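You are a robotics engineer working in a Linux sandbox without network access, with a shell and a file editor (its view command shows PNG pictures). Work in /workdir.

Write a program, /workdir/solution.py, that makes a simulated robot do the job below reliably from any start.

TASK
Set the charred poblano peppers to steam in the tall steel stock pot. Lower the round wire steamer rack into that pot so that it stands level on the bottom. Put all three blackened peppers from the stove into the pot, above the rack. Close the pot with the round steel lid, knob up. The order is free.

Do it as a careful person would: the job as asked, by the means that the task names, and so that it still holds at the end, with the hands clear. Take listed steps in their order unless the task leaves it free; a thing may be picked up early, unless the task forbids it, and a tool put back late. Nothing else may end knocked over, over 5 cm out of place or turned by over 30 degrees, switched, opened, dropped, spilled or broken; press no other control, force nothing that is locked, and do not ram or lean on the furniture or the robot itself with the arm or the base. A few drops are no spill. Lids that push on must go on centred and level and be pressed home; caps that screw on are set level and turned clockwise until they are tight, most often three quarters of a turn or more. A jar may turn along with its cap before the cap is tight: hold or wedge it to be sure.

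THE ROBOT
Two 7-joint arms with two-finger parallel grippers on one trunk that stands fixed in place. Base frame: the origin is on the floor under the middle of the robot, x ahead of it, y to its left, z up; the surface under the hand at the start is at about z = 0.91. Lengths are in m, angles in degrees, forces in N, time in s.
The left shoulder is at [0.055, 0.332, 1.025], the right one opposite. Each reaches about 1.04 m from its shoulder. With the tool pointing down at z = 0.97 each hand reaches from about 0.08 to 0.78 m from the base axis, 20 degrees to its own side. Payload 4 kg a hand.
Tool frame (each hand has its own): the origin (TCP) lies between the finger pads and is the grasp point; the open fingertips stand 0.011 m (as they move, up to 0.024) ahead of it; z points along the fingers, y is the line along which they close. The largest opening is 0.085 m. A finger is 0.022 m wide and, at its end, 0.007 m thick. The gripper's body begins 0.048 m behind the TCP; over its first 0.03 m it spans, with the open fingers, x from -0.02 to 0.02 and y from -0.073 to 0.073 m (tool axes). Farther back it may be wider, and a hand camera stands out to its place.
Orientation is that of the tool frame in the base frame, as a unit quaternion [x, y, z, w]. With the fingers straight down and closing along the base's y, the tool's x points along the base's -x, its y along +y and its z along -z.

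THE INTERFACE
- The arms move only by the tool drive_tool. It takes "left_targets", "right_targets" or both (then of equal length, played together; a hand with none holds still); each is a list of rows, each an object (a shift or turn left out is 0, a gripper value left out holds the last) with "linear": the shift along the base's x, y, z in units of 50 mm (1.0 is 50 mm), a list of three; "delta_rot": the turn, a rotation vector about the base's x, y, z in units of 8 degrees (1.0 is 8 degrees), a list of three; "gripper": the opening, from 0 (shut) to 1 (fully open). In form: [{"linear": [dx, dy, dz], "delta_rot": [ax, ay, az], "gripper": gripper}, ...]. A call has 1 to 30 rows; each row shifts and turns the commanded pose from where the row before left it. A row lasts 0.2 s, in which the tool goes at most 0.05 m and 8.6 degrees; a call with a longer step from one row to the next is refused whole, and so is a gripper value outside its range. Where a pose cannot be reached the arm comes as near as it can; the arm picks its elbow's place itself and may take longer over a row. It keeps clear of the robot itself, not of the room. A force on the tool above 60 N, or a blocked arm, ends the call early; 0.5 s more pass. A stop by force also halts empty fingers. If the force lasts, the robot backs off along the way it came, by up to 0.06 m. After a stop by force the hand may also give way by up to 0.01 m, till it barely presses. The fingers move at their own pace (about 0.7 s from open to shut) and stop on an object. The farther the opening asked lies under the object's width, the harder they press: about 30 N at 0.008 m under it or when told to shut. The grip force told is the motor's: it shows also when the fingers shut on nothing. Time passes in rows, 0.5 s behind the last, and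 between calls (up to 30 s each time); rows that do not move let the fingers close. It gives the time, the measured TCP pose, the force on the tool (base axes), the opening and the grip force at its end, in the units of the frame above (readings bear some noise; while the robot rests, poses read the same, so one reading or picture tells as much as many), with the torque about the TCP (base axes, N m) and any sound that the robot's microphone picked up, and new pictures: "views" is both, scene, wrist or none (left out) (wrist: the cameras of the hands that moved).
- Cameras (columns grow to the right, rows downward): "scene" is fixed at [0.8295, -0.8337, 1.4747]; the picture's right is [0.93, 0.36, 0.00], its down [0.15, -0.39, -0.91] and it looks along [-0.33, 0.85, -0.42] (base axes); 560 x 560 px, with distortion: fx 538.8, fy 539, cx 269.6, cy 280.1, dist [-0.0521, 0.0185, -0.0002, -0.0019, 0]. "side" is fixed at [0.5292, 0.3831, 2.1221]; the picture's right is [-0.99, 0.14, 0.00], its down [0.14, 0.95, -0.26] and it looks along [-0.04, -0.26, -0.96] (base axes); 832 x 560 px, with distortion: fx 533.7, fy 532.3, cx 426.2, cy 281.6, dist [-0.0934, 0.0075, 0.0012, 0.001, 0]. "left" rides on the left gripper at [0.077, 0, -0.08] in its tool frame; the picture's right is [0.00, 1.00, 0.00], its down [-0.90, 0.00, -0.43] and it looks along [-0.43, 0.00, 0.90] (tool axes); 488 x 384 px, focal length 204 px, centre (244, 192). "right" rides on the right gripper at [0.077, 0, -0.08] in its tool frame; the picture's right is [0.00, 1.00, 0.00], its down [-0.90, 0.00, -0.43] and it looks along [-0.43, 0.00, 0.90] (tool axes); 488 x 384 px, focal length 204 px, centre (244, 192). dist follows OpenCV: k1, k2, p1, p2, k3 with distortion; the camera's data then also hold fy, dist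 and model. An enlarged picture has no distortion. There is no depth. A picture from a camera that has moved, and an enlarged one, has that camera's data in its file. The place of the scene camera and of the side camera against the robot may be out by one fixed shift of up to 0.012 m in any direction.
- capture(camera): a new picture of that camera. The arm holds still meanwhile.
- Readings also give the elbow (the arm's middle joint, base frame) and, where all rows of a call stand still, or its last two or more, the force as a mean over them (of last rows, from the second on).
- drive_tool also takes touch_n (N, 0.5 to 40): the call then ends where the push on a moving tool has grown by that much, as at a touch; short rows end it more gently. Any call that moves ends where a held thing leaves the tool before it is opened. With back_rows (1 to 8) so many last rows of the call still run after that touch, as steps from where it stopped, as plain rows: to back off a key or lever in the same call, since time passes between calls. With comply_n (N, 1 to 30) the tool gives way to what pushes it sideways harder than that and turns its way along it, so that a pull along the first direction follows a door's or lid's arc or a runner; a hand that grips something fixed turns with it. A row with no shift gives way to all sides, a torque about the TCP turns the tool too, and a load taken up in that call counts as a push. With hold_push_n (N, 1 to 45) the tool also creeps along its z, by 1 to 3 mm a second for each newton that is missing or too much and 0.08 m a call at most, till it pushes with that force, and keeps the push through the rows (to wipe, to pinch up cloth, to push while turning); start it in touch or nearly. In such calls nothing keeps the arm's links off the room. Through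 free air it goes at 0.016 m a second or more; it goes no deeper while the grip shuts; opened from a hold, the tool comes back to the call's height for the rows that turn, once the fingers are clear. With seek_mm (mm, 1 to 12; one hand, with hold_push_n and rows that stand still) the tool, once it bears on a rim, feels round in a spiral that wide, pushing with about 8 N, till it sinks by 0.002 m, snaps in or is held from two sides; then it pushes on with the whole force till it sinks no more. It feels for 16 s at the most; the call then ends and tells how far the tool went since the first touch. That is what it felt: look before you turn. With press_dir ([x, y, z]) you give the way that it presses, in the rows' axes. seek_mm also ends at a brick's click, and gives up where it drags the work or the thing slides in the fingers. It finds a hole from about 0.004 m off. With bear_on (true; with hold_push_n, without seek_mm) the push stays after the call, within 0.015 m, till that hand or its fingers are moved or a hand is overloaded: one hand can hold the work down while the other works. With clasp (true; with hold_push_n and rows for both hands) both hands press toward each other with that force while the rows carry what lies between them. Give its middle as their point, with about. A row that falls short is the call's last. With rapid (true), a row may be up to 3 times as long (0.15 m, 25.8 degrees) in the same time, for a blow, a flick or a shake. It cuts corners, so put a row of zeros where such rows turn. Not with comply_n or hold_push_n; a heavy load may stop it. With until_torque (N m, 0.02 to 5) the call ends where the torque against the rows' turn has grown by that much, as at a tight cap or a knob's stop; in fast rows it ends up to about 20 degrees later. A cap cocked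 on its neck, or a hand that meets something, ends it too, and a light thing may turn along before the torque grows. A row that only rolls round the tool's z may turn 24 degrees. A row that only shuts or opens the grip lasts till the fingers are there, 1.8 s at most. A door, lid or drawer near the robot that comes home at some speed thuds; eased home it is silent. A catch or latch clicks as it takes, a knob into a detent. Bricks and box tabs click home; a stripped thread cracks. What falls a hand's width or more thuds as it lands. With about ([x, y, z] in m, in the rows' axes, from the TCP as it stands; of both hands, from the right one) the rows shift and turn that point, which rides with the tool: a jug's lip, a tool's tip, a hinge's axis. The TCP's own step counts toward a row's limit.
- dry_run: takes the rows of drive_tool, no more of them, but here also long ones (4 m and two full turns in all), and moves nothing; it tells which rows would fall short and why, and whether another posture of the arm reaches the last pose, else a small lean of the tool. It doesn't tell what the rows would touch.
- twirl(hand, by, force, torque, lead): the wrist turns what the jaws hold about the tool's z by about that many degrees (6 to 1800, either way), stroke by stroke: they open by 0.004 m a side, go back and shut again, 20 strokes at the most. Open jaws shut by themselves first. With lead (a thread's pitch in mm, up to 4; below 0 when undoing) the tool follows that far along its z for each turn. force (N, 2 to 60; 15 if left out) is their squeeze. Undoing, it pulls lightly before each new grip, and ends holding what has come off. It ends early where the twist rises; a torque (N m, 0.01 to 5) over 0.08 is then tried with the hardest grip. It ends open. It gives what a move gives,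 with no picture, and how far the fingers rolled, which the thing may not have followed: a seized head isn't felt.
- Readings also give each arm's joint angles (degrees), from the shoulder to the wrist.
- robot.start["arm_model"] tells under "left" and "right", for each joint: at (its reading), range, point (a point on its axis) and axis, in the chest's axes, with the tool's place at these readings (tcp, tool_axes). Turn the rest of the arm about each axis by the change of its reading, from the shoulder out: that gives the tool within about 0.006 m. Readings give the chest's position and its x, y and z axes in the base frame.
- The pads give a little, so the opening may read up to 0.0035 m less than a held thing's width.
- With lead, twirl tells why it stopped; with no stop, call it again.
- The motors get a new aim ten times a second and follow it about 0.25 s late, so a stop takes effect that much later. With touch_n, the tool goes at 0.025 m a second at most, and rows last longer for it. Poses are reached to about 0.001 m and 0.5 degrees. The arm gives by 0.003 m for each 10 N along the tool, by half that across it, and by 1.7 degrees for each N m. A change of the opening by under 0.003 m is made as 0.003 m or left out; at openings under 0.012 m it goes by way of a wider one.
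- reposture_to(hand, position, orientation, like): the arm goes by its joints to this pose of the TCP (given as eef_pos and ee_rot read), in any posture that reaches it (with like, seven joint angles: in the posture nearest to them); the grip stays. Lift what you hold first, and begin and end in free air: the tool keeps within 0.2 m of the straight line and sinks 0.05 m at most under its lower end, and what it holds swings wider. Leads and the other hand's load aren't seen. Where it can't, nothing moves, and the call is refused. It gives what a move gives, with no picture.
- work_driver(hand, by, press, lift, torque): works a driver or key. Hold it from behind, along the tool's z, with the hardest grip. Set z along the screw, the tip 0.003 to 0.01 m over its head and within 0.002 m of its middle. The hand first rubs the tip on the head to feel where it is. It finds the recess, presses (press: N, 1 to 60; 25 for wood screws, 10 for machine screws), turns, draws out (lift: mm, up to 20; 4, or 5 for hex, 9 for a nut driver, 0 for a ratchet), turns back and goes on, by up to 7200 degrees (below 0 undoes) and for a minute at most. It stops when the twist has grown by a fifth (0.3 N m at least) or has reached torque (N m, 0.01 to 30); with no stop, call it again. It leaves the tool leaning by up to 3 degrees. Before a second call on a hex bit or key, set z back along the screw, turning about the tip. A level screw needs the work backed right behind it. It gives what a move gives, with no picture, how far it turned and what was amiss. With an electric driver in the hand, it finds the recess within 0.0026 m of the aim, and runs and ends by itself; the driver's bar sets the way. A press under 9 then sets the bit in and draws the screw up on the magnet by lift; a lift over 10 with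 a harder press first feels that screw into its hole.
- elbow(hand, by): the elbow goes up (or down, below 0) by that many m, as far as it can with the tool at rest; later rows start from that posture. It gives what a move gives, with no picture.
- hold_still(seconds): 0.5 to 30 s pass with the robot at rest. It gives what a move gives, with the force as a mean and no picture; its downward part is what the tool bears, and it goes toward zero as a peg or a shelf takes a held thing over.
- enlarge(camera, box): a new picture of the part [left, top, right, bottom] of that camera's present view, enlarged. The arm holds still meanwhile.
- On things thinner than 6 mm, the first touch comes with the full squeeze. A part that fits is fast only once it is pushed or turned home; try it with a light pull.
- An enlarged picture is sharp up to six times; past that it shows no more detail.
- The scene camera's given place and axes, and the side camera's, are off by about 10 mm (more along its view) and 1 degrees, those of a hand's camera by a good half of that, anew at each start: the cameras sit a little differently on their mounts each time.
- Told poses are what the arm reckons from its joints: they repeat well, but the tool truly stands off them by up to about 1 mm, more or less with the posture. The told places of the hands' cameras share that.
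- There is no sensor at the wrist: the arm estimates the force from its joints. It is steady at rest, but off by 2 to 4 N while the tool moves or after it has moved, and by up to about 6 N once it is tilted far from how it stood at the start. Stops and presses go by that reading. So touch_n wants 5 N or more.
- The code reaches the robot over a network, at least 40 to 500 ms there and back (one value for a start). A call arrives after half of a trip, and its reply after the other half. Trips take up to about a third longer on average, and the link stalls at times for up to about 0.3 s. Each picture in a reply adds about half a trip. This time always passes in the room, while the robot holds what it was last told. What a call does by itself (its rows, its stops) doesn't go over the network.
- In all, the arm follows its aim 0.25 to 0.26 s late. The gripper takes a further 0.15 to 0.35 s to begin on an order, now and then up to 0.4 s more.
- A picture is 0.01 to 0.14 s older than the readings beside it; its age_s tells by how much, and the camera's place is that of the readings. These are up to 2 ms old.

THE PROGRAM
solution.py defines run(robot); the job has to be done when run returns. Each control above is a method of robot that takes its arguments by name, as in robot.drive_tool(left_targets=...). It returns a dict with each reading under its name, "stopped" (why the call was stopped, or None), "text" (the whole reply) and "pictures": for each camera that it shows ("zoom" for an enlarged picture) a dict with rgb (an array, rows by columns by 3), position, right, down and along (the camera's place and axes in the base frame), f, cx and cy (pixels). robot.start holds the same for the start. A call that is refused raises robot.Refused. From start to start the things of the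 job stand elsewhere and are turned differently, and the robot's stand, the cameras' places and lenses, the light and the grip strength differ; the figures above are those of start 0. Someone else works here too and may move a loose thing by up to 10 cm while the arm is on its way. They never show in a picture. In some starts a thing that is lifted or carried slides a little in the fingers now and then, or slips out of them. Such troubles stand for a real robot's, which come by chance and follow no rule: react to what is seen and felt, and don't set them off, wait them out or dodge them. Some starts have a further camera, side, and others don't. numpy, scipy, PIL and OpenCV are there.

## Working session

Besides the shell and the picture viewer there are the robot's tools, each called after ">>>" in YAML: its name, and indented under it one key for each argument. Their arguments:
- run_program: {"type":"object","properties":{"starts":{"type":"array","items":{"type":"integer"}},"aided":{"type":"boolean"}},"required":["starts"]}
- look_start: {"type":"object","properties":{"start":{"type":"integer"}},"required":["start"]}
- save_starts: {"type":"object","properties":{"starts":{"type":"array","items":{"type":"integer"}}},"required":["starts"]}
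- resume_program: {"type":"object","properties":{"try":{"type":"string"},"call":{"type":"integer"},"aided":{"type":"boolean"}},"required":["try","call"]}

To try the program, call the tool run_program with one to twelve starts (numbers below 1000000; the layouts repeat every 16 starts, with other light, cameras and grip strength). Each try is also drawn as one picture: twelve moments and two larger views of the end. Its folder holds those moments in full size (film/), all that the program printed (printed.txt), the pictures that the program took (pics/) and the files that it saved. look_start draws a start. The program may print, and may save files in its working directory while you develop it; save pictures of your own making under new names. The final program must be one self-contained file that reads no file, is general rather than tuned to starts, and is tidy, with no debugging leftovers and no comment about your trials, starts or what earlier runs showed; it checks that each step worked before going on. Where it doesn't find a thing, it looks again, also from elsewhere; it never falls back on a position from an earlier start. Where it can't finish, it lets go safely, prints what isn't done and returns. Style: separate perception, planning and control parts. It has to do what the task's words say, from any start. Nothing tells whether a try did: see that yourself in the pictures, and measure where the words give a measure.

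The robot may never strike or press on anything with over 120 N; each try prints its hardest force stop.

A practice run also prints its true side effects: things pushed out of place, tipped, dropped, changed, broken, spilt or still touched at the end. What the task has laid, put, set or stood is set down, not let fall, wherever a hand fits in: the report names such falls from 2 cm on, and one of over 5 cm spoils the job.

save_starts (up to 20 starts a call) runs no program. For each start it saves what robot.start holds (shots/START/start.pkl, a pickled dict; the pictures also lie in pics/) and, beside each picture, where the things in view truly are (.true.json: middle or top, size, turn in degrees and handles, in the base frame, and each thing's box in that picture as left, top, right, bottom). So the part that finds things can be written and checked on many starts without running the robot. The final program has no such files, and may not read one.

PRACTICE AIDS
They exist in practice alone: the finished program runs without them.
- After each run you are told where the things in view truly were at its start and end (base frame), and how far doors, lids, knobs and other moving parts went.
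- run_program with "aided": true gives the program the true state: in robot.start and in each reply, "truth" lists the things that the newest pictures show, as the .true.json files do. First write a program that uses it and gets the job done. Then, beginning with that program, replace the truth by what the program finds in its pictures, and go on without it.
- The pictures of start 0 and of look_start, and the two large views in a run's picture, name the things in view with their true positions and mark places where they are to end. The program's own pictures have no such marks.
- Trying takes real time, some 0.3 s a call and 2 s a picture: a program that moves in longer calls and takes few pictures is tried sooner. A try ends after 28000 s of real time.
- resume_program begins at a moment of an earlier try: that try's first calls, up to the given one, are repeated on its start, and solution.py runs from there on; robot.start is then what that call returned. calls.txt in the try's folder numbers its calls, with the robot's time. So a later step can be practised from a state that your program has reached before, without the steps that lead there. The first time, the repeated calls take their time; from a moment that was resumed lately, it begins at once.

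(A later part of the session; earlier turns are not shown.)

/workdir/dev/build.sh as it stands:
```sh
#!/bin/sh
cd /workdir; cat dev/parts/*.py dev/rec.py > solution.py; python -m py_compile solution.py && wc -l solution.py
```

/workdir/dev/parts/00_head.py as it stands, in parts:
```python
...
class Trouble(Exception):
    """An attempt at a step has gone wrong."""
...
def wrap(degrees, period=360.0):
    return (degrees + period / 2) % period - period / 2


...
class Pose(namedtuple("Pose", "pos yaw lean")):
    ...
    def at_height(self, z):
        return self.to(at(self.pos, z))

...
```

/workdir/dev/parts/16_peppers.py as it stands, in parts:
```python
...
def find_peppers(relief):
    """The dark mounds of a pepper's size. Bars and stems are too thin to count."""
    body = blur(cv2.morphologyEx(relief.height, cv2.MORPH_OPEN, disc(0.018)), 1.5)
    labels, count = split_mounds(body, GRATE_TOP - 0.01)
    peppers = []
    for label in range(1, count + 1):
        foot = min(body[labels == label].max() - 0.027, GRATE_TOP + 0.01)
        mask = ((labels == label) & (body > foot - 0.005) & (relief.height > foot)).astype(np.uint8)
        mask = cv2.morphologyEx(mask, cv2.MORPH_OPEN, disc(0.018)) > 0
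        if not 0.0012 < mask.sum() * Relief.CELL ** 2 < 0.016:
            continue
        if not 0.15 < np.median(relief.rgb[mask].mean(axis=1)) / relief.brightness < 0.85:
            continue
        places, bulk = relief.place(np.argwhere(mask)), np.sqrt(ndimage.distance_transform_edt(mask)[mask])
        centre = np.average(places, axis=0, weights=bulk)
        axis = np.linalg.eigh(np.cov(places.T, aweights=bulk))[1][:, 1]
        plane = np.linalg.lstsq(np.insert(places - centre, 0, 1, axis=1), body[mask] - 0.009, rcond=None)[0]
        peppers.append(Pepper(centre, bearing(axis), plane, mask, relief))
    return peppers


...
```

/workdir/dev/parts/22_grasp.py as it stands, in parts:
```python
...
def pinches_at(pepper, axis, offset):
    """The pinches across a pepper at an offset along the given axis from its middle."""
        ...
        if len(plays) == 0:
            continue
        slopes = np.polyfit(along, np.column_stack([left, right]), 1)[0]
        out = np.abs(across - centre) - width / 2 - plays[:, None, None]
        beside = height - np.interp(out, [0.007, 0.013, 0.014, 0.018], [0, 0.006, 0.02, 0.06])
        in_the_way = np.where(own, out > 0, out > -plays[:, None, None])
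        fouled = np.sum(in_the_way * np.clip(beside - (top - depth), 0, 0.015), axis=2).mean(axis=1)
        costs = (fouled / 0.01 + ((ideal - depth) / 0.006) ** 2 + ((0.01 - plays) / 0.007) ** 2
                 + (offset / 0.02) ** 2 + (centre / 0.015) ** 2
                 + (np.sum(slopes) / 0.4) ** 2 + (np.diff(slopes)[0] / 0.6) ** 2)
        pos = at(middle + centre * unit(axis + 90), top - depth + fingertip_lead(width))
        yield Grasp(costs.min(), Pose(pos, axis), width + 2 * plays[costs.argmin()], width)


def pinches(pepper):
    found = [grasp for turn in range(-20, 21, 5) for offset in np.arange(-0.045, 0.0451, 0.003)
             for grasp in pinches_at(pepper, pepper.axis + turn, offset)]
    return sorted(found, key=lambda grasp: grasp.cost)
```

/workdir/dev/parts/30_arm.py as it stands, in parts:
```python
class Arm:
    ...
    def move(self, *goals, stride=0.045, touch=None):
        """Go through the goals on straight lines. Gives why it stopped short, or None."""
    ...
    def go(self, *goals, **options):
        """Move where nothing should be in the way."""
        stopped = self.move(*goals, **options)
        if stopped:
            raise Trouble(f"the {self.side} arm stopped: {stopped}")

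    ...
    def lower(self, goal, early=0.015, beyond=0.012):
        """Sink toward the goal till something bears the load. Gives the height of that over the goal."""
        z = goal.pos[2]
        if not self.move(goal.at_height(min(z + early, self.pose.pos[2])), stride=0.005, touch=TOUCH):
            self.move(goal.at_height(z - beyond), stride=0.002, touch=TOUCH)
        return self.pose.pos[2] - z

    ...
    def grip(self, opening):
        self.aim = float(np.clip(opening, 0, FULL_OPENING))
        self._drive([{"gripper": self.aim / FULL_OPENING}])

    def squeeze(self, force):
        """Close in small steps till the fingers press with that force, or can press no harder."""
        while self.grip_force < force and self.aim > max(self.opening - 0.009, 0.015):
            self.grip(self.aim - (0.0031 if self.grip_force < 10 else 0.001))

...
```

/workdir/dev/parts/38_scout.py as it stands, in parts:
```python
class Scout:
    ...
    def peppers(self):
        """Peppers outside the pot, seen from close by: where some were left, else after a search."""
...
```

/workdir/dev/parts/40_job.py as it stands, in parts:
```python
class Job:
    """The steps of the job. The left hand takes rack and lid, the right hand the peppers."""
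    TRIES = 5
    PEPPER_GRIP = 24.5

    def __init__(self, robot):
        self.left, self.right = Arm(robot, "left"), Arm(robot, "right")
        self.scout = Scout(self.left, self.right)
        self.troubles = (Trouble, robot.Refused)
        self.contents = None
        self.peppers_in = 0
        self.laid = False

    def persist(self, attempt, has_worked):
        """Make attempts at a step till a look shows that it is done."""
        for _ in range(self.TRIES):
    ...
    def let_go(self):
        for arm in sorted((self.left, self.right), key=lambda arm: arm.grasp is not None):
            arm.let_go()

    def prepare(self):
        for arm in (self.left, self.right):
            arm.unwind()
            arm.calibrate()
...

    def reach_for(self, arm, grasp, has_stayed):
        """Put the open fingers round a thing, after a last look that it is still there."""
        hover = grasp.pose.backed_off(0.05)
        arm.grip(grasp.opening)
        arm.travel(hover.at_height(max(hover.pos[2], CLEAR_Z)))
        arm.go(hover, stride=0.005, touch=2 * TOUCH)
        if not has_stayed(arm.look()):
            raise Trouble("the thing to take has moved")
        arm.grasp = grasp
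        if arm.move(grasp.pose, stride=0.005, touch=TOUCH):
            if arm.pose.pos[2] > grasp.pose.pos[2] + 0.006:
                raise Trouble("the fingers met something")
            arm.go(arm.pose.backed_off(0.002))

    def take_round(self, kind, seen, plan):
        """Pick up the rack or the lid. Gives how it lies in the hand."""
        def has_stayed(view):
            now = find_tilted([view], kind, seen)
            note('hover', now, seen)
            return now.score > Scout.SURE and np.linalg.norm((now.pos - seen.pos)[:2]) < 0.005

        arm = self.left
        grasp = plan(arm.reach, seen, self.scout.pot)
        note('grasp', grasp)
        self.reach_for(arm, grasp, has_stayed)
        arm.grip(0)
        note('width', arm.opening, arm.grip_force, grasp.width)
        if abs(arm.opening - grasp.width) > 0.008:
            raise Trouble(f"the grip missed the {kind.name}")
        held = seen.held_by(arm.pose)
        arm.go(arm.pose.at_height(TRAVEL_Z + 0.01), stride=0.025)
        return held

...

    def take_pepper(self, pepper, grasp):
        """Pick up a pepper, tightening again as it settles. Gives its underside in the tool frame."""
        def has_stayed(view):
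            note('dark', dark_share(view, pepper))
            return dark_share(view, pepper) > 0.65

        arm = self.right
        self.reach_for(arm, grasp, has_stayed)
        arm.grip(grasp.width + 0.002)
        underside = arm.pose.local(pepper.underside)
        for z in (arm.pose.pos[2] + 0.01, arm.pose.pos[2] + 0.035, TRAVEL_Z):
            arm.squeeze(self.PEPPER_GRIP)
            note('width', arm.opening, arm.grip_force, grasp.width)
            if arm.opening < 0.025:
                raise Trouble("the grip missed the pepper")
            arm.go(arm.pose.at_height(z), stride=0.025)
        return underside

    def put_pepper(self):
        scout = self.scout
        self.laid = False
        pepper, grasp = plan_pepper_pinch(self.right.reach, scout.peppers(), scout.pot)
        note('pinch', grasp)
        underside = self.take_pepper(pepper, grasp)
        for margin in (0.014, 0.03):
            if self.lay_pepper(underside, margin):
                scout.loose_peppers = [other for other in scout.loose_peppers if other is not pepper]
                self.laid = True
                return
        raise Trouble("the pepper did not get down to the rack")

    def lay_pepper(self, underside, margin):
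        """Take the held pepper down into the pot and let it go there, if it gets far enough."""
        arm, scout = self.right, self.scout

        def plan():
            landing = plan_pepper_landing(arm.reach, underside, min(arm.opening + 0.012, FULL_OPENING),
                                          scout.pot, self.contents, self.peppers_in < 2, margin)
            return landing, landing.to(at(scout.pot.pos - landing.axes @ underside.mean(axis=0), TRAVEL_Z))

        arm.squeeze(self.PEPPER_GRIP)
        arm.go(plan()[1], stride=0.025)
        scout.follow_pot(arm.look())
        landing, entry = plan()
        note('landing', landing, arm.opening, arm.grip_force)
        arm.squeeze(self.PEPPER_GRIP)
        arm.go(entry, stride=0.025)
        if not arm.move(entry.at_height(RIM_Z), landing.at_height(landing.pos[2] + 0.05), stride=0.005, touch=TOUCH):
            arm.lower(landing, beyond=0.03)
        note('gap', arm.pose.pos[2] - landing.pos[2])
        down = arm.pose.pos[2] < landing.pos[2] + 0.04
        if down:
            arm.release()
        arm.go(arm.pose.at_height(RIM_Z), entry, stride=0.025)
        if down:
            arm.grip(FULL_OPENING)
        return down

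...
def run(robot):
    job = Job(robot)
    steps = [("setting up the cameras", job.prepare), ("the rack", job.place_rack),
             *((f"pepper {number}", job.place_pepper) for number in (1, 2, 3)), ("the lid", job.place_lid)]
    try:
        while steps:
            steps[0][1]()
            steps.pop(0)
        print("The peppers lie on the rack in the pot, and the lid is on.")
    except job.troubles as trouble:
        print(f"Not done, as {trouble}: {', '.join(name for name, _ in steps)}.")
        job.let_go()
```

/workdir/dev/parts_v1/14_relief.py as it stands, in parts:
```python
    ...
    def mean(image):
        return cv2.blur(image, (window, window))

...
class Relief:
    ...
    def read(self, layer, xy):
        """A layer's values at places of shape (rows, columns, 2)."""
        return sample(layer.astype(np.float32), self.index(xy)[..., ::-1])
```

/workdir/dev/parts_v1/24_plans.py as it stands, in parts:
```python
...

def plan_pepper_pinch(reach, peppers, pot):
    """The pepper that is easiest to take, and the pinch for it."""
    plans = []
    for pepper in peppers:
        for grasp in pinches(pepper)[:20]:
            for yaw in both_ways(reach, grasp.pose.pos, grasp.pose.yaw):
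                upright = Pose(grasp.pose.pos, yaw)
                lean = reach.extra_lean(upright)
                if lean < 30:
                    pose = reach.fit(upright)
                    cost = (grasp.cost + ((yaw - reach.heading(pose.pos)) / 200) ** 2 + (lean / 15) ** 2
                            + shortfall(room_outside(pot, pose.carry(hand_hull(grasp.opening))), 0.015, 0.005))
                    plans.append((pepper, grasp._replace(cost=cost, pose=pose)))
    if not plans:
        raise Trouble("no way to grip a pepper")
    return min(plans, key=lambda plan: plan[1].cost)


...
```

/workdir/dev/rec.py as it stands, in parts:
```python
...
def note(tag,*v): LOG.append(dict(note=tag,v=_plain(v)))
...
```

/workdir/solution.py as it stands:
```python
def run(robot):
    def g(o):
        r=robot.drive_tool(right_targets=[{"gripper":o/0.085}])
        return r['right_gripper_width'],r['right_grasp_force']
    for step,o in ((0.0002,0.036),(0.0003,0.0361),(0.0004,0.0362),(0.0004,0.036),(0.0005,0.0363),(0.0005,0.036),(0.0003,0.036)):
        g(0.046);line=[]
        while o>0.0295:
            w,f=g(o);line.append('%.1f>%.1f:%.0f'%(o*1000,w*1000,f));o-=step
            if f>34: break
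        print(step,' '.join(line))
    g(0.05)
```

View /tmp/a.png

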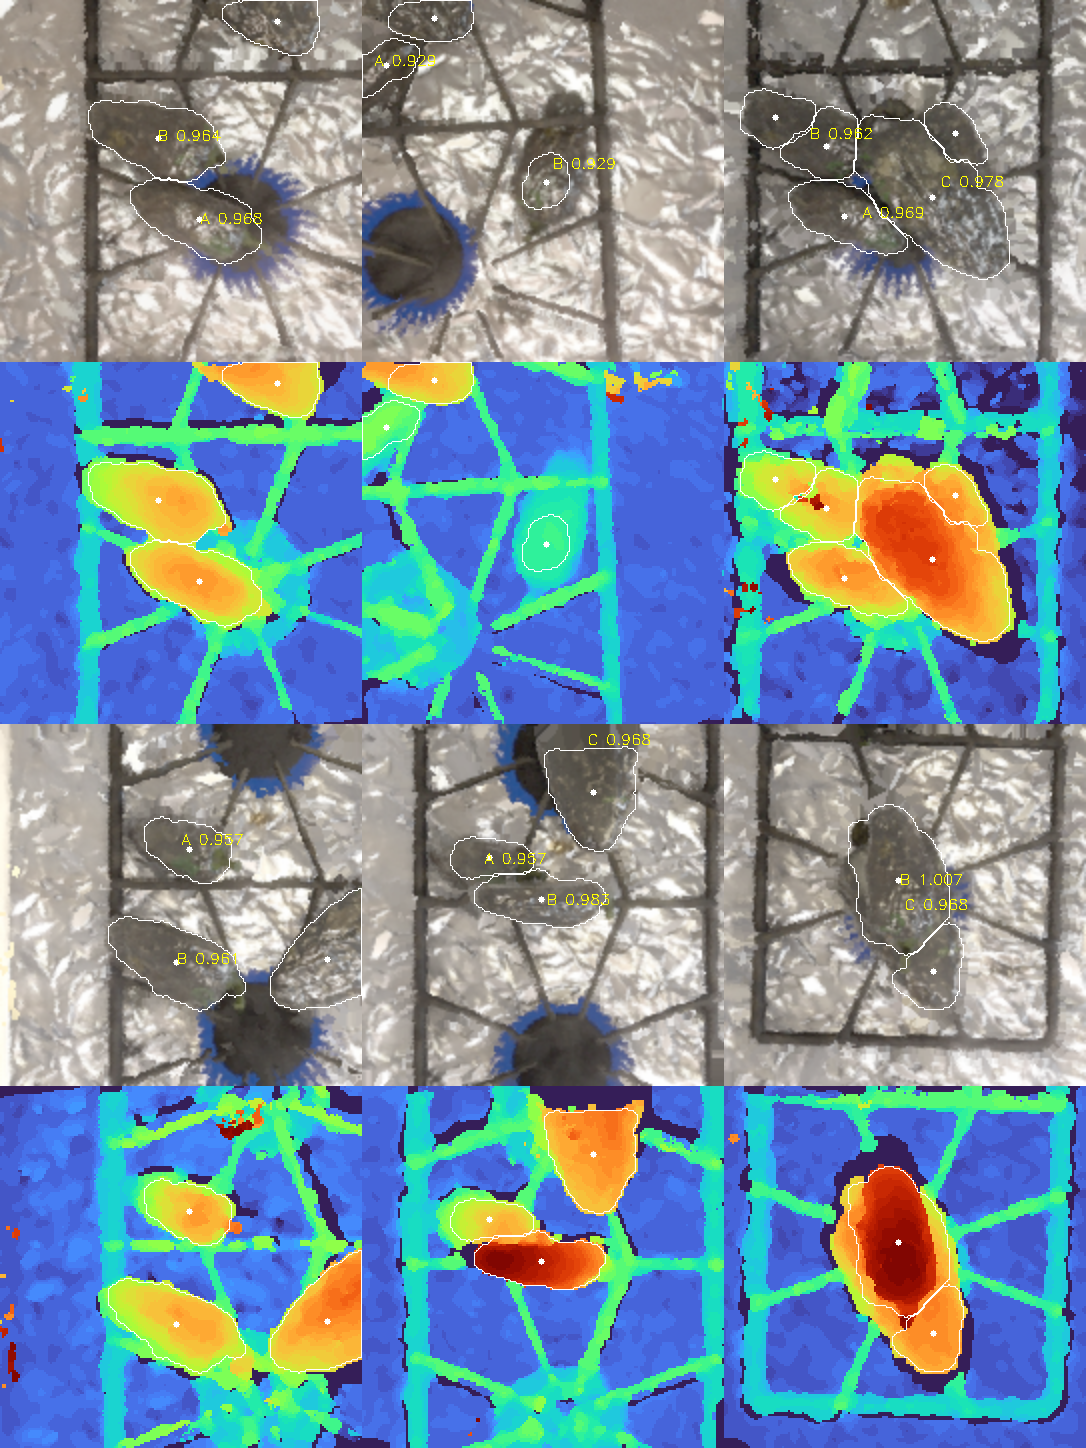

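```bash
cd /workdir/dev; python - <<'E'
def sub(p,a,b):
    s=open(p).read(); assert s.count(a)==1,(p,a,s.count(a)); open(p,'w').write(s.replace(a,b))
sub('parts/16_peppers.py','''        if not 0.15 < np.median(relief.rgb[mask].mean(axis=1)) / relief.brightness < 0.85:
            continue
''','''        shade = np.median(relief.rgb[mask].mean(axis=1)) / relief.brightness
        roughness = np.mean(np.abs(relief.height - body)[mask])
        if not 0.15 < shade < 0.85 or roughness > 0.007:
            continue
''')
sub('parts/16_peppers.py','"""The dark mounds of a pepper\'s size.','"""The dark, smooth mounds of a pepper\'s size.')
sub('parts/30_arm.py','''        """Close in small steps till the fingers press with that force, or can press no harder."""''','''        """Close in ever smaller steps till the fingers press with that force, or can press no harder."""''')
sub('parts/30_arm.py','''            self.grip(self.aim - (0.0031 if self.grip_force < 10 else 0.001))''','''            self.grip(self.aim - (0.0031 if self.grip_force < 10 else 0.001 if self.grip_force < 17 else 0.0003))''')
sub('parts/22_grasp.py','(offset / 0.02) ** 2','(offset / 0.016) ** 2')
sub('parts/22_grasp.py','''def pinches(pepper):
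    found = [grasp for turn in range(-20, 21, 5) for offset in np.arange(-0.045, 0.0451, 0.003)
             for grasp in pinches_at(pepper, pepper.axis + turn, offset)]
    return sorted(found, key=lambda grasp: grasp.cost)
''','''def pinches(pepper, failed):
    """The pinches on a pepper, best first. Those like a pose that has failed count as worse."""
    def likeness(pose):
        return sum(np.exp(-np.sum(((pose.pos - other.pos)[:2] / 0.012) ** 2)
                          - (wrap(pose.yaw - other.yaw, 180) / 15) ** 2) for other in failed)

    found = [grasp._replace(cost=grasp.cost + 2 * likeness(grasp.pose))
             for turn in range(-20, 21, 5) for offset in np.arange(-0.045, 0.0451, 0.003)
             for grasp in pinches_at(pepper, pepper.axis + turn, offset)]
    return sorted(found, key=lambda grasp: grasp.cost)
''')
sub('parts/24_plans.py','def plan_pepper_pinch(reach, peppers, pot):','def plan_pepper_pinch(reach, peppers, pot, failed):')
sub('parts/24_plans.py','pinches(pepper)[:20]','pinches(pepper, failed)[:20]')
p='parts/40_job.py'
sub(p,'PEPPER_GRIP = 24.5','PEPPER_GRIP = 25.0')
sub(p,'''        self.laid = False

    def persist''','''        self.laid = False
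        self.failed_pinches = []

    def persist''')
sub(p,'def reach_for(self, arm, grasp, has_stayed):','def reach_for(self, arm, grasp, has_stayed, slack):')
sub(p,'grasp.pose.pos[2] + 0.006:','grasp.pose.pos[2] + slack:')
sub(p,'''        self.reach_for(arm, grasp, has_stayed)
        arm.grip(0)''','''        self.reach_for(arm, grasp, has_stayed, slack=0.006)
        arm.grip(0)''')
sub(p,'''        self.reach_for(arm, grasp, has_stayed)
        arm.grip(grasp.width + 0.002)''','''        self.reach_for(arm, grasp, has_stayed, slack=0.014)
        arm.grip(grasp.width + 0.002)''')
sub(p,'''            arm.go(arm.pose.at_height(z), stride=0.025)
        return underside''','''            arm.go(arm.pose.at_height(z), stride=0.005, touch=2 * TOUCH)
        return underside''')
sub(p,'''        pepper, grasp = plan_pepper_pinch(self.right.reach, scout.peppers(), scout.pot)
        note('pinch', grasp)
        underside = self.take_pepper(pepper, grasp)
''','''        pepper, grasp = plan_pepper_pinch(self.right.reach, scout.peppers(), scout.pot, self.failed_pinches)
        note('pinch', grasp)
        try:
            underside = self.take_pepper(pepper, grasp)
        except Trouble:
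            self.failed_pinches.append(grasp.pose)
            raise
''')
sub(p,'''        if not arm.move(entry.at_height(RIM_Z), landing.at_height(landing.pos[2] + 0.05), stride=0.005, touch=TOUCH):
            arm.lower(landing, beyond=0.03)
''','''        if not arm.move(entry.at_height(RIM_Z), landing.at_height(landing.pos[2] + 0.05), stride=0.005, touch=TOUCH):
            arm.lower(landing, beyond=0.03)
''')
E
sed -n '/def put_pepper/,/def pot_has_filled/p' parts/40_job.py
```

```text
    def put_pepper(self):
        scout = self.scout
        self.laid = False
        pepper, grasp = plan_pepper_pinch(self.right.reach, scout.peppers(), scout.pot, self.failed_pinches)
        note('pinch', grasp)
        try:
            underside = self.take_pepper(pepper, grasp)
        except Trouble:
            self.failed_pinches.append(grasp.pose)
            raise
        for margin in (0.014, 0.03):
            if self.lay_pepper(underside, margin):
                scout.loose_peppers = [other for other in scout.loose_peppers if other is not pepper]
                self.laid = True
                return
        raise Trouble("the pepper did not get down to the rack")

    def lay_pepper(self, underside, margin):
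        """Take the held pepper down into the pot and let it go there, if it gets far enough."""
        arm, scout = self.right, self.scout

        def plan():
            landing = plan_pepper_landing(arm.reach, underside, min(arm.opening + 0.012, FULL_OPENING),
                                          scout.pot, self.contents, self.peppers_in < 2, margin)
            return landing, landing.to(at(scout.pot.pos - landing.axes @ underside.mean(axis=0), TRAVEL_Z))

        arm.squeeze(self.PEPPER_GRIP)
        arm.go(plan()[1], stride=0.025)
        scout.follow_pot(arm.look())
        landing, entry = plan()
        note('landing', landing, arm.opening, arm.grip_force)
        arm.squeeze(self.PEPPER_GRIP)
        arm.go(entry, stride=0.025)
        if not arm.move(entry.at_height(RIM_Z), landing.at_height(landing.pos[2] + 0.05), stride=0.005, touch=TOUCH):
            arm.lower(landing, beyond=0.03)
        note('gap', arm.pose.pos[2] - landing.pos[2])
        down = arm.pose.pos[2] < landing.pos[2] + 0.04
        if down:
            arm.release()
        arm.go(arm.pose.at_height(RIM_Z), entry, stride=0.025)
        if down:
            arm.grip(FULL_OPENING)
        return down

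    def pot_has_filled(self):
```

```bash
cd /workdir/dev; python - <<'E'
def sub(p,a,b):
    s=open(p).read(); assert s.count(a)==1,(p,a,s.count(a)); open(p,'w').write(s.replace(a,b))
p='parts/40_job.py'
sub(p,'''    def take_pepper(self''','''    def tighten(self):
        """Squeeze the pepper, which settles in the fingers as it is carried."""
        self.right.squeeze(self.PEPPER_GRIP)
        note('width', self.right.opening, self.right.grip_force)
        if self.right.opening < 0.025:
            raise Trouble("there is no pepper in the hand")

    def take_pepper(self''')
sub(p,'"""Pick up a pepper, tightening again as it settles. Gives its underside in the tool frame."""','"""Pick up a pepper. Gives its underside in the tool frame."""')
sub(p,'''            arm.squeeze(self.PEPPER_GRIP)
            note('width', arm.opening, arm.grip_force, grasp.width)
            if arm.opening < 0.025:
                raise Trouble("the grip missed the pepper")
''','''            self.tighten()
''')
sub(p,'''        arm.squeeze(self.PEPPER_GRIP)
        arm.go(plan()[1], stride=0.025)''','''        self.tighten()
        arm.go(plan()[1], stride=0.025)''')
sub(p,'''        arm.squeeze(self.PEPPER_GRIP)
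        arm.go(entry, stride=0.025)
        if not''','''        arm.go(entry, stride=0.025)
        self.tighten()
        if not''')
sub(p,'''    except job.troubles as trouble:
        print(f"Not done, as {trouble}: {', '.join(name for name, _ in steps)}.")
        job.let_go()
''','''    except job.troubles as trouble:
        print(f"Not done, as {trouble}: {', '.join(name for name, _ in steps)}.")
        job.let_go()
''')
sub(p,'''        for arm in sorted((self.left, self.right), key=lambda arm: arm.grasp is not None):
            arm.let_go()
''','''        for arm in sorted((self.left, self.right), key=lambda arm: arm.grasp is not None):
            try:
                arm.let_go()
            except self.troubles as trouble:
                print(f"The {arm.side} arm stays where it is, as {trouble}.")
''')
E
./build.sh
```

```text
1286 solution.py
```

>>> run_program:
  starts: [17,20,23,24,25,26,27,28]
  aided: true

```text
start 17: the program ran to its end; ended at 574 s after 323 calls; force stops 0; side effects: none; picture: runs/014_start17/film.png
truly, at the start (base frame, m): steamer rack middle [0.809, 0.208, 0.931], turned 88.0 degrees; tamale pot top [0.498, 0.065, 0.917], turned 76.0 degrees; charred poblano pepper middle [0.601, -0.297, 0.968], turned 70.0 degrees; tamale pot middle [0.498, 0.065, 1.008], turned 76.0 degrees; charred poblano pepper middle [0.663, -0.265, 0.964], turned 73.0 degrees; charred poblano pepper middle [0.635, -0.384, 0.972], turned -144.0 degrees; tamale pot lid middle [0.451, 0.419, 0.942], turned -95.0 degrees; left rear burner knob middle [0.364, -0.305, 0.832], turned to 128.0 degrees (shut 0.0, open 170.0); burner cap middle [0.6, -0.325, 0.93], turned -90.0 degrees; left front burner knob middle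 [0.364, -0.195, 0.832], turned to 128.0 degrees (shut 0.0, open 170.0); oven dial middle [0.364, -0.5, 0.832], turned to 0.0 degrees (shut 0.0, open 270.0); burner grate middle [0.715, -0.325, 0.93], turned -90.0 degrees; tongs middle [0.457, 0.722, 0.927], turned 0.0 degrees
truly, at the end (base frame, m): steamer rack middle [0.498, 0.064, 0.936], turned 151.0 degrees; tamale pot top [0.498, 0.065, 0.917], turned 76.0 degrees; charred poblano pepper middle [0.456, 0.041, 0.973], turned 29.0 degrees; tamale pot middle [0.498, 0.065, 1.008], turned 76.0 degrees; charred poblano pepper middle [0.512, 0.104, 0.974], turned -55.0 degrees; charred poblano pepper middle [0.529, 0.048, 0.997], turned 177.0 degrees; tamale pot lid middle [0.497, 0.064, 1.126], turned -138.0 degrees; burner cap middle [0.6, -0.325, 0.93], turned -90.0 degrees; left rear burner knob middle [0.364, -0.305, 0.832], turned to 128.0 degrees (shut 0.0, open 170.0); burner grate middle [0.715, -0.325, 0.93], turned -90.0 degrees; burner cap middle [0.6, -0.675, 0.93], turned -90.0 degrees; tongs middle [0.457, 0.722, 0.927], turned 0.0 degrees; left front burner knob middle [0.364, -0.195, 0.832], turned to 128.0 degrees (shut 0.0, open 170.0)
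truly, parts that move: left rear burner knob turns from 0 (shut) to 170 (open) degrees: 128 at the start, 128 to 128 on the way, 128 at the end; left front burner knob turns from 0 (shut) to 170 (open) degrees: 128 at the start, 128 to 128 on the way, 128 at the end; oven dial turns from 0 (shut) to 270 (open) degrees: 0 at the start, 0 to 0 on the way, 0 at the end; top drawer slides from 0 (shut) to 475 (open) mm: 0 at the start, 0 to 0 on the way, 0 at the end; dial turns from 0 (shut) to 355 (open) degrees: 0 at the start, 0 to 0 on the way, 0 at the end
The peppers lie on the rack in the pot, and the lid is on.

start 20: the program ran to its end; ended at 511 s after 340 calls; force stops 0; side effects: none; picture: runs/014_start20/film.png
truly, at the start (base frame, m): steamer rack middle [0.716, 0.31, 0.931], turned -108.0 degrees; tamale pot top [0.55, 0.02, 0.917], turned 0.0 degrees; charred poblano pepper middle [0.601, -0.297, 0.968], turned 70.0 degrees; tamale pot middle [0.55, 0.02, 1.008], turned 0.0 degrees; charred poblano pepper middle [0.663, -0.265, 0.964], turned 73.0 degrees; charred poblano pepper middle [0.635, -0.384, 0.972], turned -144.0 degrees; tamale pot lid middle [0.436, 0.372, 0.942], turned -85.0 degrees; left rear burner knob middle [0.364, -0.305, 0.832], turned to 128.0 degrees (shut 0.0, open 170.0); burner cap middle [0.6, -0.325, 0.93], turned -90.0 degrees; left front burner knob middle [0.364, -0.195, 0.832], turned to 128.0 degrees (shut 0.0, open 170.0); oven dial middle [0.364, -0.5, 0.832], turned to 0.0 degrees (shut 0.0, open 270.0); burner grate middle [0.715, -0.325, 0.93], turned -90.0 degrees; tongs middle [0.457, 0.722, 0.927], turned 0.0 degrees
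truly, at the end (base frame, m): steamer rack middle [0.551, 0.02, 0.936], turned 148.0 degrees; tamale pot top [0.55, 0.02, 0.917], turned 0.0 degrees; charred poblano pepper middle [0.514, -0.012, 0.973], turned 22.0 degrees; tamale pot middle [0.55, 0.02, 1.008], turned 0.0 degrees; charred poblano pepper middle [0.534, 0.059, 0.974], turned 59.0 degrees; charred poblano pepper middle [0.581, 0.015, 0.993], turned 122.0 degrees; tamale pot lid middle [0.551, 0.019, 1.127], turned -116.0 degrees; burner cap middle [0.6, -0.325, 0.93], turned -90.0 degrees; left rear burner knob middle [0.364, -0.305, 0.832], turned to 128.0 degrees (shut 0.0, open 170.0); burner grate middle [0.715, -0.325, 0.93], turned -90.0 degrees; burner cap middle [0.6, -0.675, 0.93], turned -90.0 degrees; tongs middle [0.457, 0.722, 0.927], turned 0.0 degrees; left front burner knob middle [0.364, -0.195, 0.832], turned to 128.0 degrees (shut 0.0, open 170.0)
truly, parts that move: left rear burner knob turns from 0 (shut) to 170 (open) degrees: 128 at the start, 128 to 128 on the way, 128 at the end; left front burner knob turns from 0 (shut) to 170 (open) degrees: 128 at the start, 128 to 128 on the way, 128 at the end; oven dial turns from 0 (shut) to 270 (open) degrees: 0 at the start, 0 to 0 on the way, 0 at the end; top drawer slides from 0 (shut) to 475 (open) mm: 0 at the start, 0 to 0 on the way, 0 at the end; dial turns from 0 (shut) to 355 (open) degrees: 0 at the start, 0 to 0 on the way, 0 at the end
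Looking again, as the thing to take has moved.
The peppers lie on the rack in the pot, and the lid is on.

start 23: the program ran to its end; ended at 625 s after 325 calls; force stops 0; side effects: none; picture: runs/014_start23/film.png
truly, at the start (base frame, m): steamer rack middle [0.73, 0.22, 0.931], turned -90.0 degrees; tamale pot top [0.5, 0.02, 0.917], turned 0.0 degrees; charred poblano pepper middle [0.551, -0.297, 0.968], turned 70.0 degrees; tamale pot middle [0.5, 0.02, 1.008], turned 0.0 degrees; charred poblano pepper middle [0.613, -0.265, 0.964], turned 73.0 degrees; charred poblano pepper middle [0.585, -0.384, 0.972], turned -144.0 degrees; tamale pot lid middle [0.438, 0.35, 0.942], turned -84.0 degrees; burner cap middle [0.55, -0.325, 0.93], turned -90.0 degrees; left rear burner knob middle [0.314, -0.305, 0.832], turned to 128.0 degrees (shut 0.0, open 170.0); left front burner knob middle [0.314, -0.195, 0.832], turned to 128.0 degrees (shut 0.0, open 170.0); oven dial middle [0.314, -0.5, 0.832], turned to 0.0 degrees (shut 0.0, open 270.0); burner grate middle [0.665, -0.325, 0.93], turned -90.0 degrees; burner cap middle [0.55, -0.675, 0.93], turned -90.0 degrees; tongs middle [0.407, 0.722, 0.927], turned 0.0 degrees; top drawer middle [0.528, 0.115, 0.78], slid to 0.0 (shut 0.0, open 0.475); spoon rest middle [0.703, -0.508, 0.924], turned -1.0 degrees
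truly, at the end (base frame, m): steamer rack middle [0.499, 0.02, 0.936], turned 144.0 degrees; tamale pot top [0.5, 0.02, 0.917], turned 0.0 degrees; charred poblano pepper middle [0.501, -0.026, 0.973], turned 73.0 degrees; tamale pot middle [0.5, 0.02, 1.008], turned 0.0 degrees; charred poblano pepper middle [0.459, 0.032, 0.974], turned 23.0 degrees; charred poblano pepper middle [0.518, 0.041, 0.997], turned -147.0 degrees; tamale pot lid middle [0.501, 0.019, 1.126], turned -123.0 degrees; burner cap middle [0.55, -0.325, 0.93], turned -90.0 degrees; burner grate middle [0.665, -0.325, 0.93], turned -90.0 degrees; oven dial middle [0.314, -0.5, 0.832], turned to 0.0 degrees (shut 0.0, open 270.0); burner cap middle [0.55, -0.675, 0.93], turned -90.0 degrees; tongs middle [0.407, 0.722, 0.927], turned 0.0 degrees; spoon rest middle [0.703, -0.508, 0.924], turned -1.0 degrees; left front burner knob middle [0.314, -0.195, 0.832], turned to 128.0 degrees (shut 0.0, open 170.0); raw poblano pepper middle [0.705, 0.639, 0.942], turned -170.0 degrees
truly, parts that move: left rear burner knob turns from 0 (shut) to 170 (open) degrees: 128 at the start, 128 to 128 on the way, 128 at the end; left front burner knob turns from 0 (shut) to 170 (open) degrees: 128 at the start, 128 to 128 on the way, 128 at the end; oven dial turns from 0 (shut) to 270 (open) degrees: 0 at the start, 0 to 0 on the way, 0 at the end; top drawer slides from 0 (shut) to 475 (open) mm: 0 at the start, 0 to 0 on the way, 0 at the end; dial turns from 0 (shut) to 355 (open) degrees: 0 at the start, 0 to 0 on the way, 0 at the end
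The peppers lie on the rack in the pot, and the lid is on.

start 24: the program ran to its end; ended at 514 s after 304 calls; force stops 0; side effects: none; picture: runs/014_start24/film.png
truly, at the start (base frame, m): steamer rack middle [0.831, 0.185, 0.931], turned 179.0 degrees; tamale pot top [0.551, -0.031, 0.918], turned -179.0 degrees; charred poblano pepper middle [0.651, -0.297, 0.968], turned 70.0 degrees; tamale pot middle [0.551, -0.03, 1.009], turned -179.0 degrees; charred poblano pepper middle [0.713, -0.265, 0.964], turned 73.0 degrees; charred poblano pepper middle [0.685, -0.384, 0.972], turned -144.0 degrees; tamale pot lid middle [0.543, 0.345, 0.942], turned -154.0 degrees; left rear burner knob middle [0.414, -0.305, 0.832], turned to 128.0 degrees (shut 0.0, open 170.0); left front burner knob middle [0.414, -0.195, 0.832], turned to 128.0 degrees (shut 0.0, open 170.0); burner cap middle [0.65, -0.325, 0.93], turned -90.0 degrees; oven dial middle [0.414, -0.5, 0.832], turned to 0.0 degrees (shut 0.0, open 270.0); burner grate middle [0.765, -0.325, 0.93], turned -90.0 degrees
truly, at the end (base frame, m): steamer rack middle [0.551, -0.029, 0.937], turned 143.0 degrees; tamale pot top [0.551, -0.031, 0.918], turned -179.0 degrees; charred poblano pepper middle [0.547, -0.073, 0.974], turned 64.0 degrees; tamale pot middle [0.551, -0.03, 1.009], turned -179.0 degrees; charred poblano pepper middle [0.52, -0.004, 0.974], turned 8.0 degrees; charred poblano pepper middle [0.58, -0.016, 0.998], turned -156.0 degrees; tamale pot lid middle [0.551, -0.031, 1.127], turned 169.0 degrees; burner cap middle [0.65, -0.325, 0.93], turned -90.0 degrees; oven dial middle [0.414, -0.5, 0.832], turned to 0.0 degrees (shut 0.0, open 270.0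); left rear burner knob middle [0.414, -0.305, 0.832], turned to 128.0 degrees (shut 0.0, open 170.0); tongs middle [0.507, 0.722, 0.927], turned 0.0 degrees; left front burner knob middle [0.414, -0.195, 0.832], turned to 128.0 degrees (shut 0.0, open 170.0); burner grate middle [0.765, -0.325, 0.93], turned -90.0 degrees; burner cap middle [0.65, -0.675, 0.93], turned -90.0 degrees
truly, parts that move: left rear burner knob turns from 0 (shut) to 170 (open) degrees: 128 at the start, 128 to 128 on the way, 128 at the end; left front burner knob turns from 0 (shut) to 170 (open) degrees: 128 at the start, 128 to 128 on the way, 128 at the end; oven dial turns from 0 (shut) to 270 (open) degrees: 0 at the start, 0 to 0 on the way, 0 at the end; top drawer slides from 0 (shut) to 475 (open) mm: 0 at the start, 0 to 0 on the way, 0 at the end; dial turns from 0 (shut) to 355 (open) degrees: 0 at the start, 0 to 0 on the way, 0 at the end
The peppers lie on the rack in the pot, and the lid is on.

start 25: the program ran to its end; ended at 564 s after 318 calls; force stops 0; side effects: none; picture: runs/014_start25/film.png
truly, at the start (base frame, m): steamer rack middle [0.78, 0.17, 0.931], turned -90.0 degrees; tamale pot top [0.55, -0.03, 0.917], turned 0.0 degrees; charred poblano pepper middle [0.601, -0.347, 0.968], turned 70.0 degrees; tamale pot middle [0.55, -0.03, 1.008], turned 0.0 degrees; charred poblano pepper middle [0.663, -0.315, 0.964], turned 73.0 degrees; charred poblano pepper middle [0.635, -0.434, 0.972], turned -144.0 degrees; tamale pot lid middle [0.472, 0.3, 0.942], turned -62.0 degrees; left rear burner knob middle [0.364, -0.355, 0.832], turned to 128.0 degrees (shut 0.0, open 170.0); burner cap middle [0.6, -0.375, 0.93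], turned -90.0 degrees; left front burner knob middle [0.364, -0.245, 0.832], turned to 128.0 degrees (shut 0.0, open 170.0); oven dial middle [0.364, -0.55, 0.832], turned to 0.0 degrees (shut 0.0, open 270.0); burner grate middle [0.715, -0.375, 0.93], turned -90.0 degrees; tongs middle [0.457, 0.672, 0.927], turned 0.0 degrees
truly, at the end (base frame, m): steamer rack middle [0.549, -0.03, 0.936], turned -35.0 degrees; tamale pot top [0.55, -0.03, 0.917], turned 0.0 degrees; charred poblano pepper middle [0.545, -0.075, 0.973], turned 66.0 degrees; tamale pot middle [0.55, -0.03, 1.008], turned 0.0 degrees; charred poblano pepper middle [0.514, -0.015, 0.974], turned 9.0 degrees; charred poblano pepper middle [0.582, -0.007, 0.993], turned -155.0 degrees; tamale pot lid middle [0.55, -0.031, 1.126], turned -95.0 degrees; burner cap middle [0.6, -0.375, 0.93], turned -90.0 degrees; left rear burner knob middle [0.364, -0.355, 0.832], turned to 128.0 degrees (shut 0.0, open 170.0); tongs middle [0.457, 0.672, 0.927], turned 0.0 degrees; oven dial middle [0.364, -0.55, 0.832], turned to 0.0 degrees (shut 0.0, open 270.0); burner grate middle [0.715, -0.375, 0.93], turned -90.0 degrees; left front burner knob middle [0.364, -0.245, 0.832], turned to 128.0 degrees (shut 0.0, open 170.0)
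truly, parts that move: left rear burner knob turns from 0 (shut) to 170 (open) degrees: 128 at the start, 128 to 128 on the way, 128 at the end; left front burner knob turns from 0 (shut) to 170 (open) degrees: 128 at the start, 128 to 128 on the way, 128 at the end; oven dial turns from 0 (shut) to 270 (open) degrees: 0 at the start, 0 to 0 on the way, 0 at the end; dial turns from 0 (shut) to 355 (open) degrees: 0 at the start, 0 to 0 on the way, 0 at the end; top drawer slides from 0 (shut) to 475 (open) mm: 0 at the start, 0 to 0 on the way, 0 at the end; second drawer slides from 0 (shut) to 475 (open) mm: 0 at the start, 0 to 0 on the way, 0 at the end
The peppers lie on the rack in the pot, and the lid is on.

start 26: the program ran to its end; ended at 487 s after 320 calls; force stops 0; side effects: none; picture: runs/014_start26/film.png
truly, at the start (base frame, m): steamer rack middle [0.767, 0.232, 0.931], turned 86.0 degrees; tamale pot top [0.55, -0.03, 0.917], turned 0.0 degrees; charred poblano pepper middle [0.601, -0.347, 0.968], turned 70.0 degrees; tamale pot middle [0.55, -0.03, 1.008], turned 0.0 degrees; charred poblano pepper middle [0.663, -0.315, 0.964], turned 73.0 degrees; charred poblano pepper middle [0.635, -0.434, 0.972], turned -144.0 degrees; tamale pot lid middle [0.462, 0.343, 0.942], turned -5.0 degrees; left rear burner knob middle [0.364, -0.355, 0.832], turned to 128.0 degrees (shut 0.0, open 170.0); burner cap middle [0.6, -0.375, 0.93], turned -90.0 degrees; left front burner knob middle [0.364, -0.245, 0.832], turned to 128.0 degrees (shut 0.0, open 170.0); oven dial middle [0.364, -0.55, 0.832], turned to 0.0 degrees (shut 0.0, open 270.0); burner grate middle [0.715, -0.375, 0.93], turned -90.0 degrees; tongs middle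 [0.457, 0.672, 0.927], turned 0.0 degrees
truly, at the end (base frame, m): steamer rack middle [0.549, -0.03, 0.936], turned 144.0 degrees; tamale pot top [0.55, -0.03, 0.917], turned 0.0 degrees; charred poblano pepper middle [0.545, -0.078, 0.973], turned 65.0 degrees; tamale pot middle [0.55, -0.03, 1.008], turned 0.0 degrees; charred poblano pepper middle [0.51, -0.014, 0.974], turned 6.0 degrees; charred poblano pepper middle [0.575, -0.02, 0.996], turned 161.0 degrees; tamale pot lid middle [0.549, -0.031, 1.126], turned -45.0 degrees; burner cap middle [0.6, -0.375, 0.93], turned -90.0 degrees; left rear burner knob middle [0.364, -0.355, 0.832], turned to 128.0 degrees (shut 0.0, open 170.0); tongs middle [0.457, 0.672, 0.927], turned 0.0 degrees; burner grate middle [0.715, -0.375, 0.93], turned -90.0 degrees; left front burner knob middle [0.364, -0.245, 0.832], turned to 128.0 degrees (shut 0.0, open 170.0)
truly, parts that move: left rear burner knob turns from 0 (shut) to 170 (open) degrees: 128 at the start, 128 to 128 on the way, 128 at the end; left front burner knob turns from 0 (shut) to 170 (open) degrees: 128 at the start, 128 to 128 on the way, 128 at the end; oven dial turns from 0 (shut) to 270 (open) degrees: 0 at the start, 0 to 0 on the way, 0 at the end; dial turns from 0 (shut) to 355 (open) degrees: 0 at the start, 0 to 0 on the way, 0 at the end
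The peppers lie on the rack in the pot, and the lid is on.

start 27: the program ran to its end; ended at 539 s after 312 calls; force stops 0; side effects: none; picture: runs/014_start27/film.png
truly, at the start (base frame, m): steamer rack middle [0.83, 0.27, 0.931], turned -90.0 degrees; tamale pot top [0.494, 0.052, 0.917], turned 87.0 degrees; charred poblano pepper middle [0.651, -0.247, 0.968], turned 70.0 degrees; tamale pot middle [0.494, 0.052, 1.008], turned 87.0 degrees; charred poblano pepper middle [0.713, -0.215, 0.964], turned 73.0 degrees; charred poblano pepper middle [0.685, -0.334, 0.972], turned -144.0 degrees; tamale pot lid middle [0.499, 0.411, 0.942], turned -15.0 degrees; left rear burner knob middle [0.414, -0.255, 0.832], turned to 128.0 degrees (shut 0.0, open 170.0); oven dial middle [0.414, -0.45, 0.832], turned to 0.0 degrees (shut 0.0, open 270.0); burner cap middle [0.65, -0.275, 0.93], turned -90.0 degrees; left front burner knob middle [0.414, -0.145, 0.832], turned to 128.0 degrees (shut 0.0, open 170.0); right rear burner knob middle [0.414, -0.645, 0.832], turned to 128.0 degrees (shut 0.0, open 170.0); burner grate middle [0.765, -0.275, 0.93], turned -90.0 degrees; burner cap middle [0.65, -0.625, 0.93], turned -90.0 degrees
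truly, at the end (base frame, m): steamer rack middle [0.495, 0.052, 0.936], turned -32.0 degrees; tamale pot top [0.494, 0.051, 0.917], turned 86.0 degrees; charred poblano pepper middle [0.448, 0.053, 0.973], turned 13.0 degrees; tamale pot middle [0.494, 0.051, 1.008], turned 86.0 degrees; charred poblano pepper middle [0.508, 0.0, 0.974], turned -18.0 degrees; charred poblano pepper middle [0.527, 0.065, 0.987], turned 119.0 degrees; tamale pot lid middle [0.495, 0.052, 1.126], turned -58.0 degrees; oven dial middle [0.414, -0.45, 0.832], turned to 0.0 degrees (shut 0.0, open 270.0); burner cap middle [0.65, -0.275, 0.93], turned -90.0 degrees; left rear burner knob middle [0.414, -0.255, 0.832], turned to 128.0 degrees (shut 0.0, open 170.0); burner cap middle [0.65, -0.625, 0.93], turned -90.0 degrees; right rear burner knob middle [0.414, -0.645, 0.832], turned to 128.0 degrees (shut 0.0, open 170.0)
truly, parts that move: left rear burner knob turns from 0 (shut) to 170 (open) degrees: 128 at the start, 128 to 128 on the way, 128 at the end; oven dial turns from 0 (shut) to 270 (open) degrees: 0 at the start, 0 to 0 on the way, 0 at the end; left front burner knob turns from 0 (shut) to 170 (open) degrees: 128 at the start, 128 to 128 on the way, 128 at the end; right rear burner knob turns from 0 (shut) to 170 (open) degrees: 128 at the start, 128 to 128 on the way, 128 at the end; top drawer slides from 0 (shut) to 475 (open) mm: 0 at the start, 0 to 0 on the way, 0 at the end; dial turns from 0 (shut) to 355 (open) degrees: 0 at the start, 0 to 0 on the way, 0 at the end; second drawer slides from 0 (shut) to 475 (open) mm: 0 at the start, 0 to 0 on the way, 0 at the end
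The peppers lie on the rack in the pot, and the lid is on.

start 28: the program ran to its end; ended at 511 s after 326 calls; force stops 0; side effects: none; picture: runs/014_start28/film.png
truly, at the start (base frame, m): steamer rack middle [0.759, 0.347, 0.931], turned -87.0 degrees; tamale pot top [0.728, 0.011, 0.917], turned -13.0 degrees; charred poblano pepper middle [0.601, -0.297, 0.968], turned 70.0 degrees; tamale pot middle [0.728, 0.011, 1.008], turned -13.0 degrees; charred poblano pepper middle [0.663, -0.265, 0.964], turned 73.0 degrees; charred poblano pepper middle [0.635, -0.384, 0.972], turned -144.0 degrees; tamale pot lid middle [0.45, 0.317, 0.942], turned 1.0 degrees; left rear burner knob middle [0.364, -0.305, 0.832], turned to 128.0 degrees (shut 0.0, open 170.0); burner cap middle [0.6, -0.325, 0.93], turned -90.0 degrees; left front burner knob middle [0.364, -0.195, 0.832], turned to 128.0 degrees (shut 0.0, open 170.0); oven dial middle [0.364, -0.5, 0.832], turned to 0.0 degrees (shut 0.0, open 270.0); burner grate middle [0.715, -0.325, 0.93], turned -90.0 degrees; tongs middle [0.457, 0.722, 0.927], turned 0.0 degrees
truly, at the end (base frame, m): steamer rack middle [0.726, 0.006, 0.936], turned -33.0 degrees; tamale pot top [0.728, 0.011, 0.917], turned -12.0 degrees; charred poblano pepper middle [0.775, -0.017, 0.973], turned 139.0 degrees; tamale pot middle [0.728, 0.011, 1.008], turned -12.0 degrees; charred poblano pepper middle [0.699, 0.034, 0.974], turned 22.0 degrees; charred poblano pepper middle [0.738, -0.003, 1.01], turned 129.0 degrees; tamale pot lid middle [0.726, 0.011, 1.126], turned -13.0 degrees; burner cap middle [0.6, -0.325, 0.93], turned -90.0 degrees; left rear burner knob middle [0.364, -0.305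, 0.832], turned to 128.0 degrees (shut 0.0, open 170.0); burner grate middle [0.715, -0.325, 0.93], turned -90.0 degrees; tongs middle [0.457, 0.722, 0.927], turned 0.0 degrees; burner cap middle [0.6, -0.675, 0.93], turned -90.0 degrees; left front burner knob middle [0.364, -0.195, 0.832], turned to 128.0 degrees (shut 0.0, open 170.0)
truly, parts that move: left rear burner knob turns from 0 (shut) to 170 (open) degrees: 128 at the start, 128 to 128 on the way, 128 at the end; left front burner knob turns from 0 (shut) to 170 (open) degrees: 128 at the start, 128 to 128 on the way, 128 at the end; oven dial turns from 0 (shut) to 270 (open) degrees: 0 at the start, 0 to 0 on the way, 0 at the end; top drawer slides from 0 (shut) to 475 (open) mm: 0 at the start, 0 to 0 on the way, 0 at the end; dial turns from 0 (shut) to 355 (open) degrees: 0 at the start, 0 to 0 on the way, 0 at the end; kitchen scale tare button slides from 0 (shut) to 2 (open) mm: -0 at the start, -0 to -0 on the way, -0 at the end; second drawer slides from 0 (shut) to 475 (open) mm: 0 at the start, 0 to 0 on the way, 0 at the end
Looking again, as the thing to take has moved.
The peppers lie on the rack in the pot, and the lid is on.
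```

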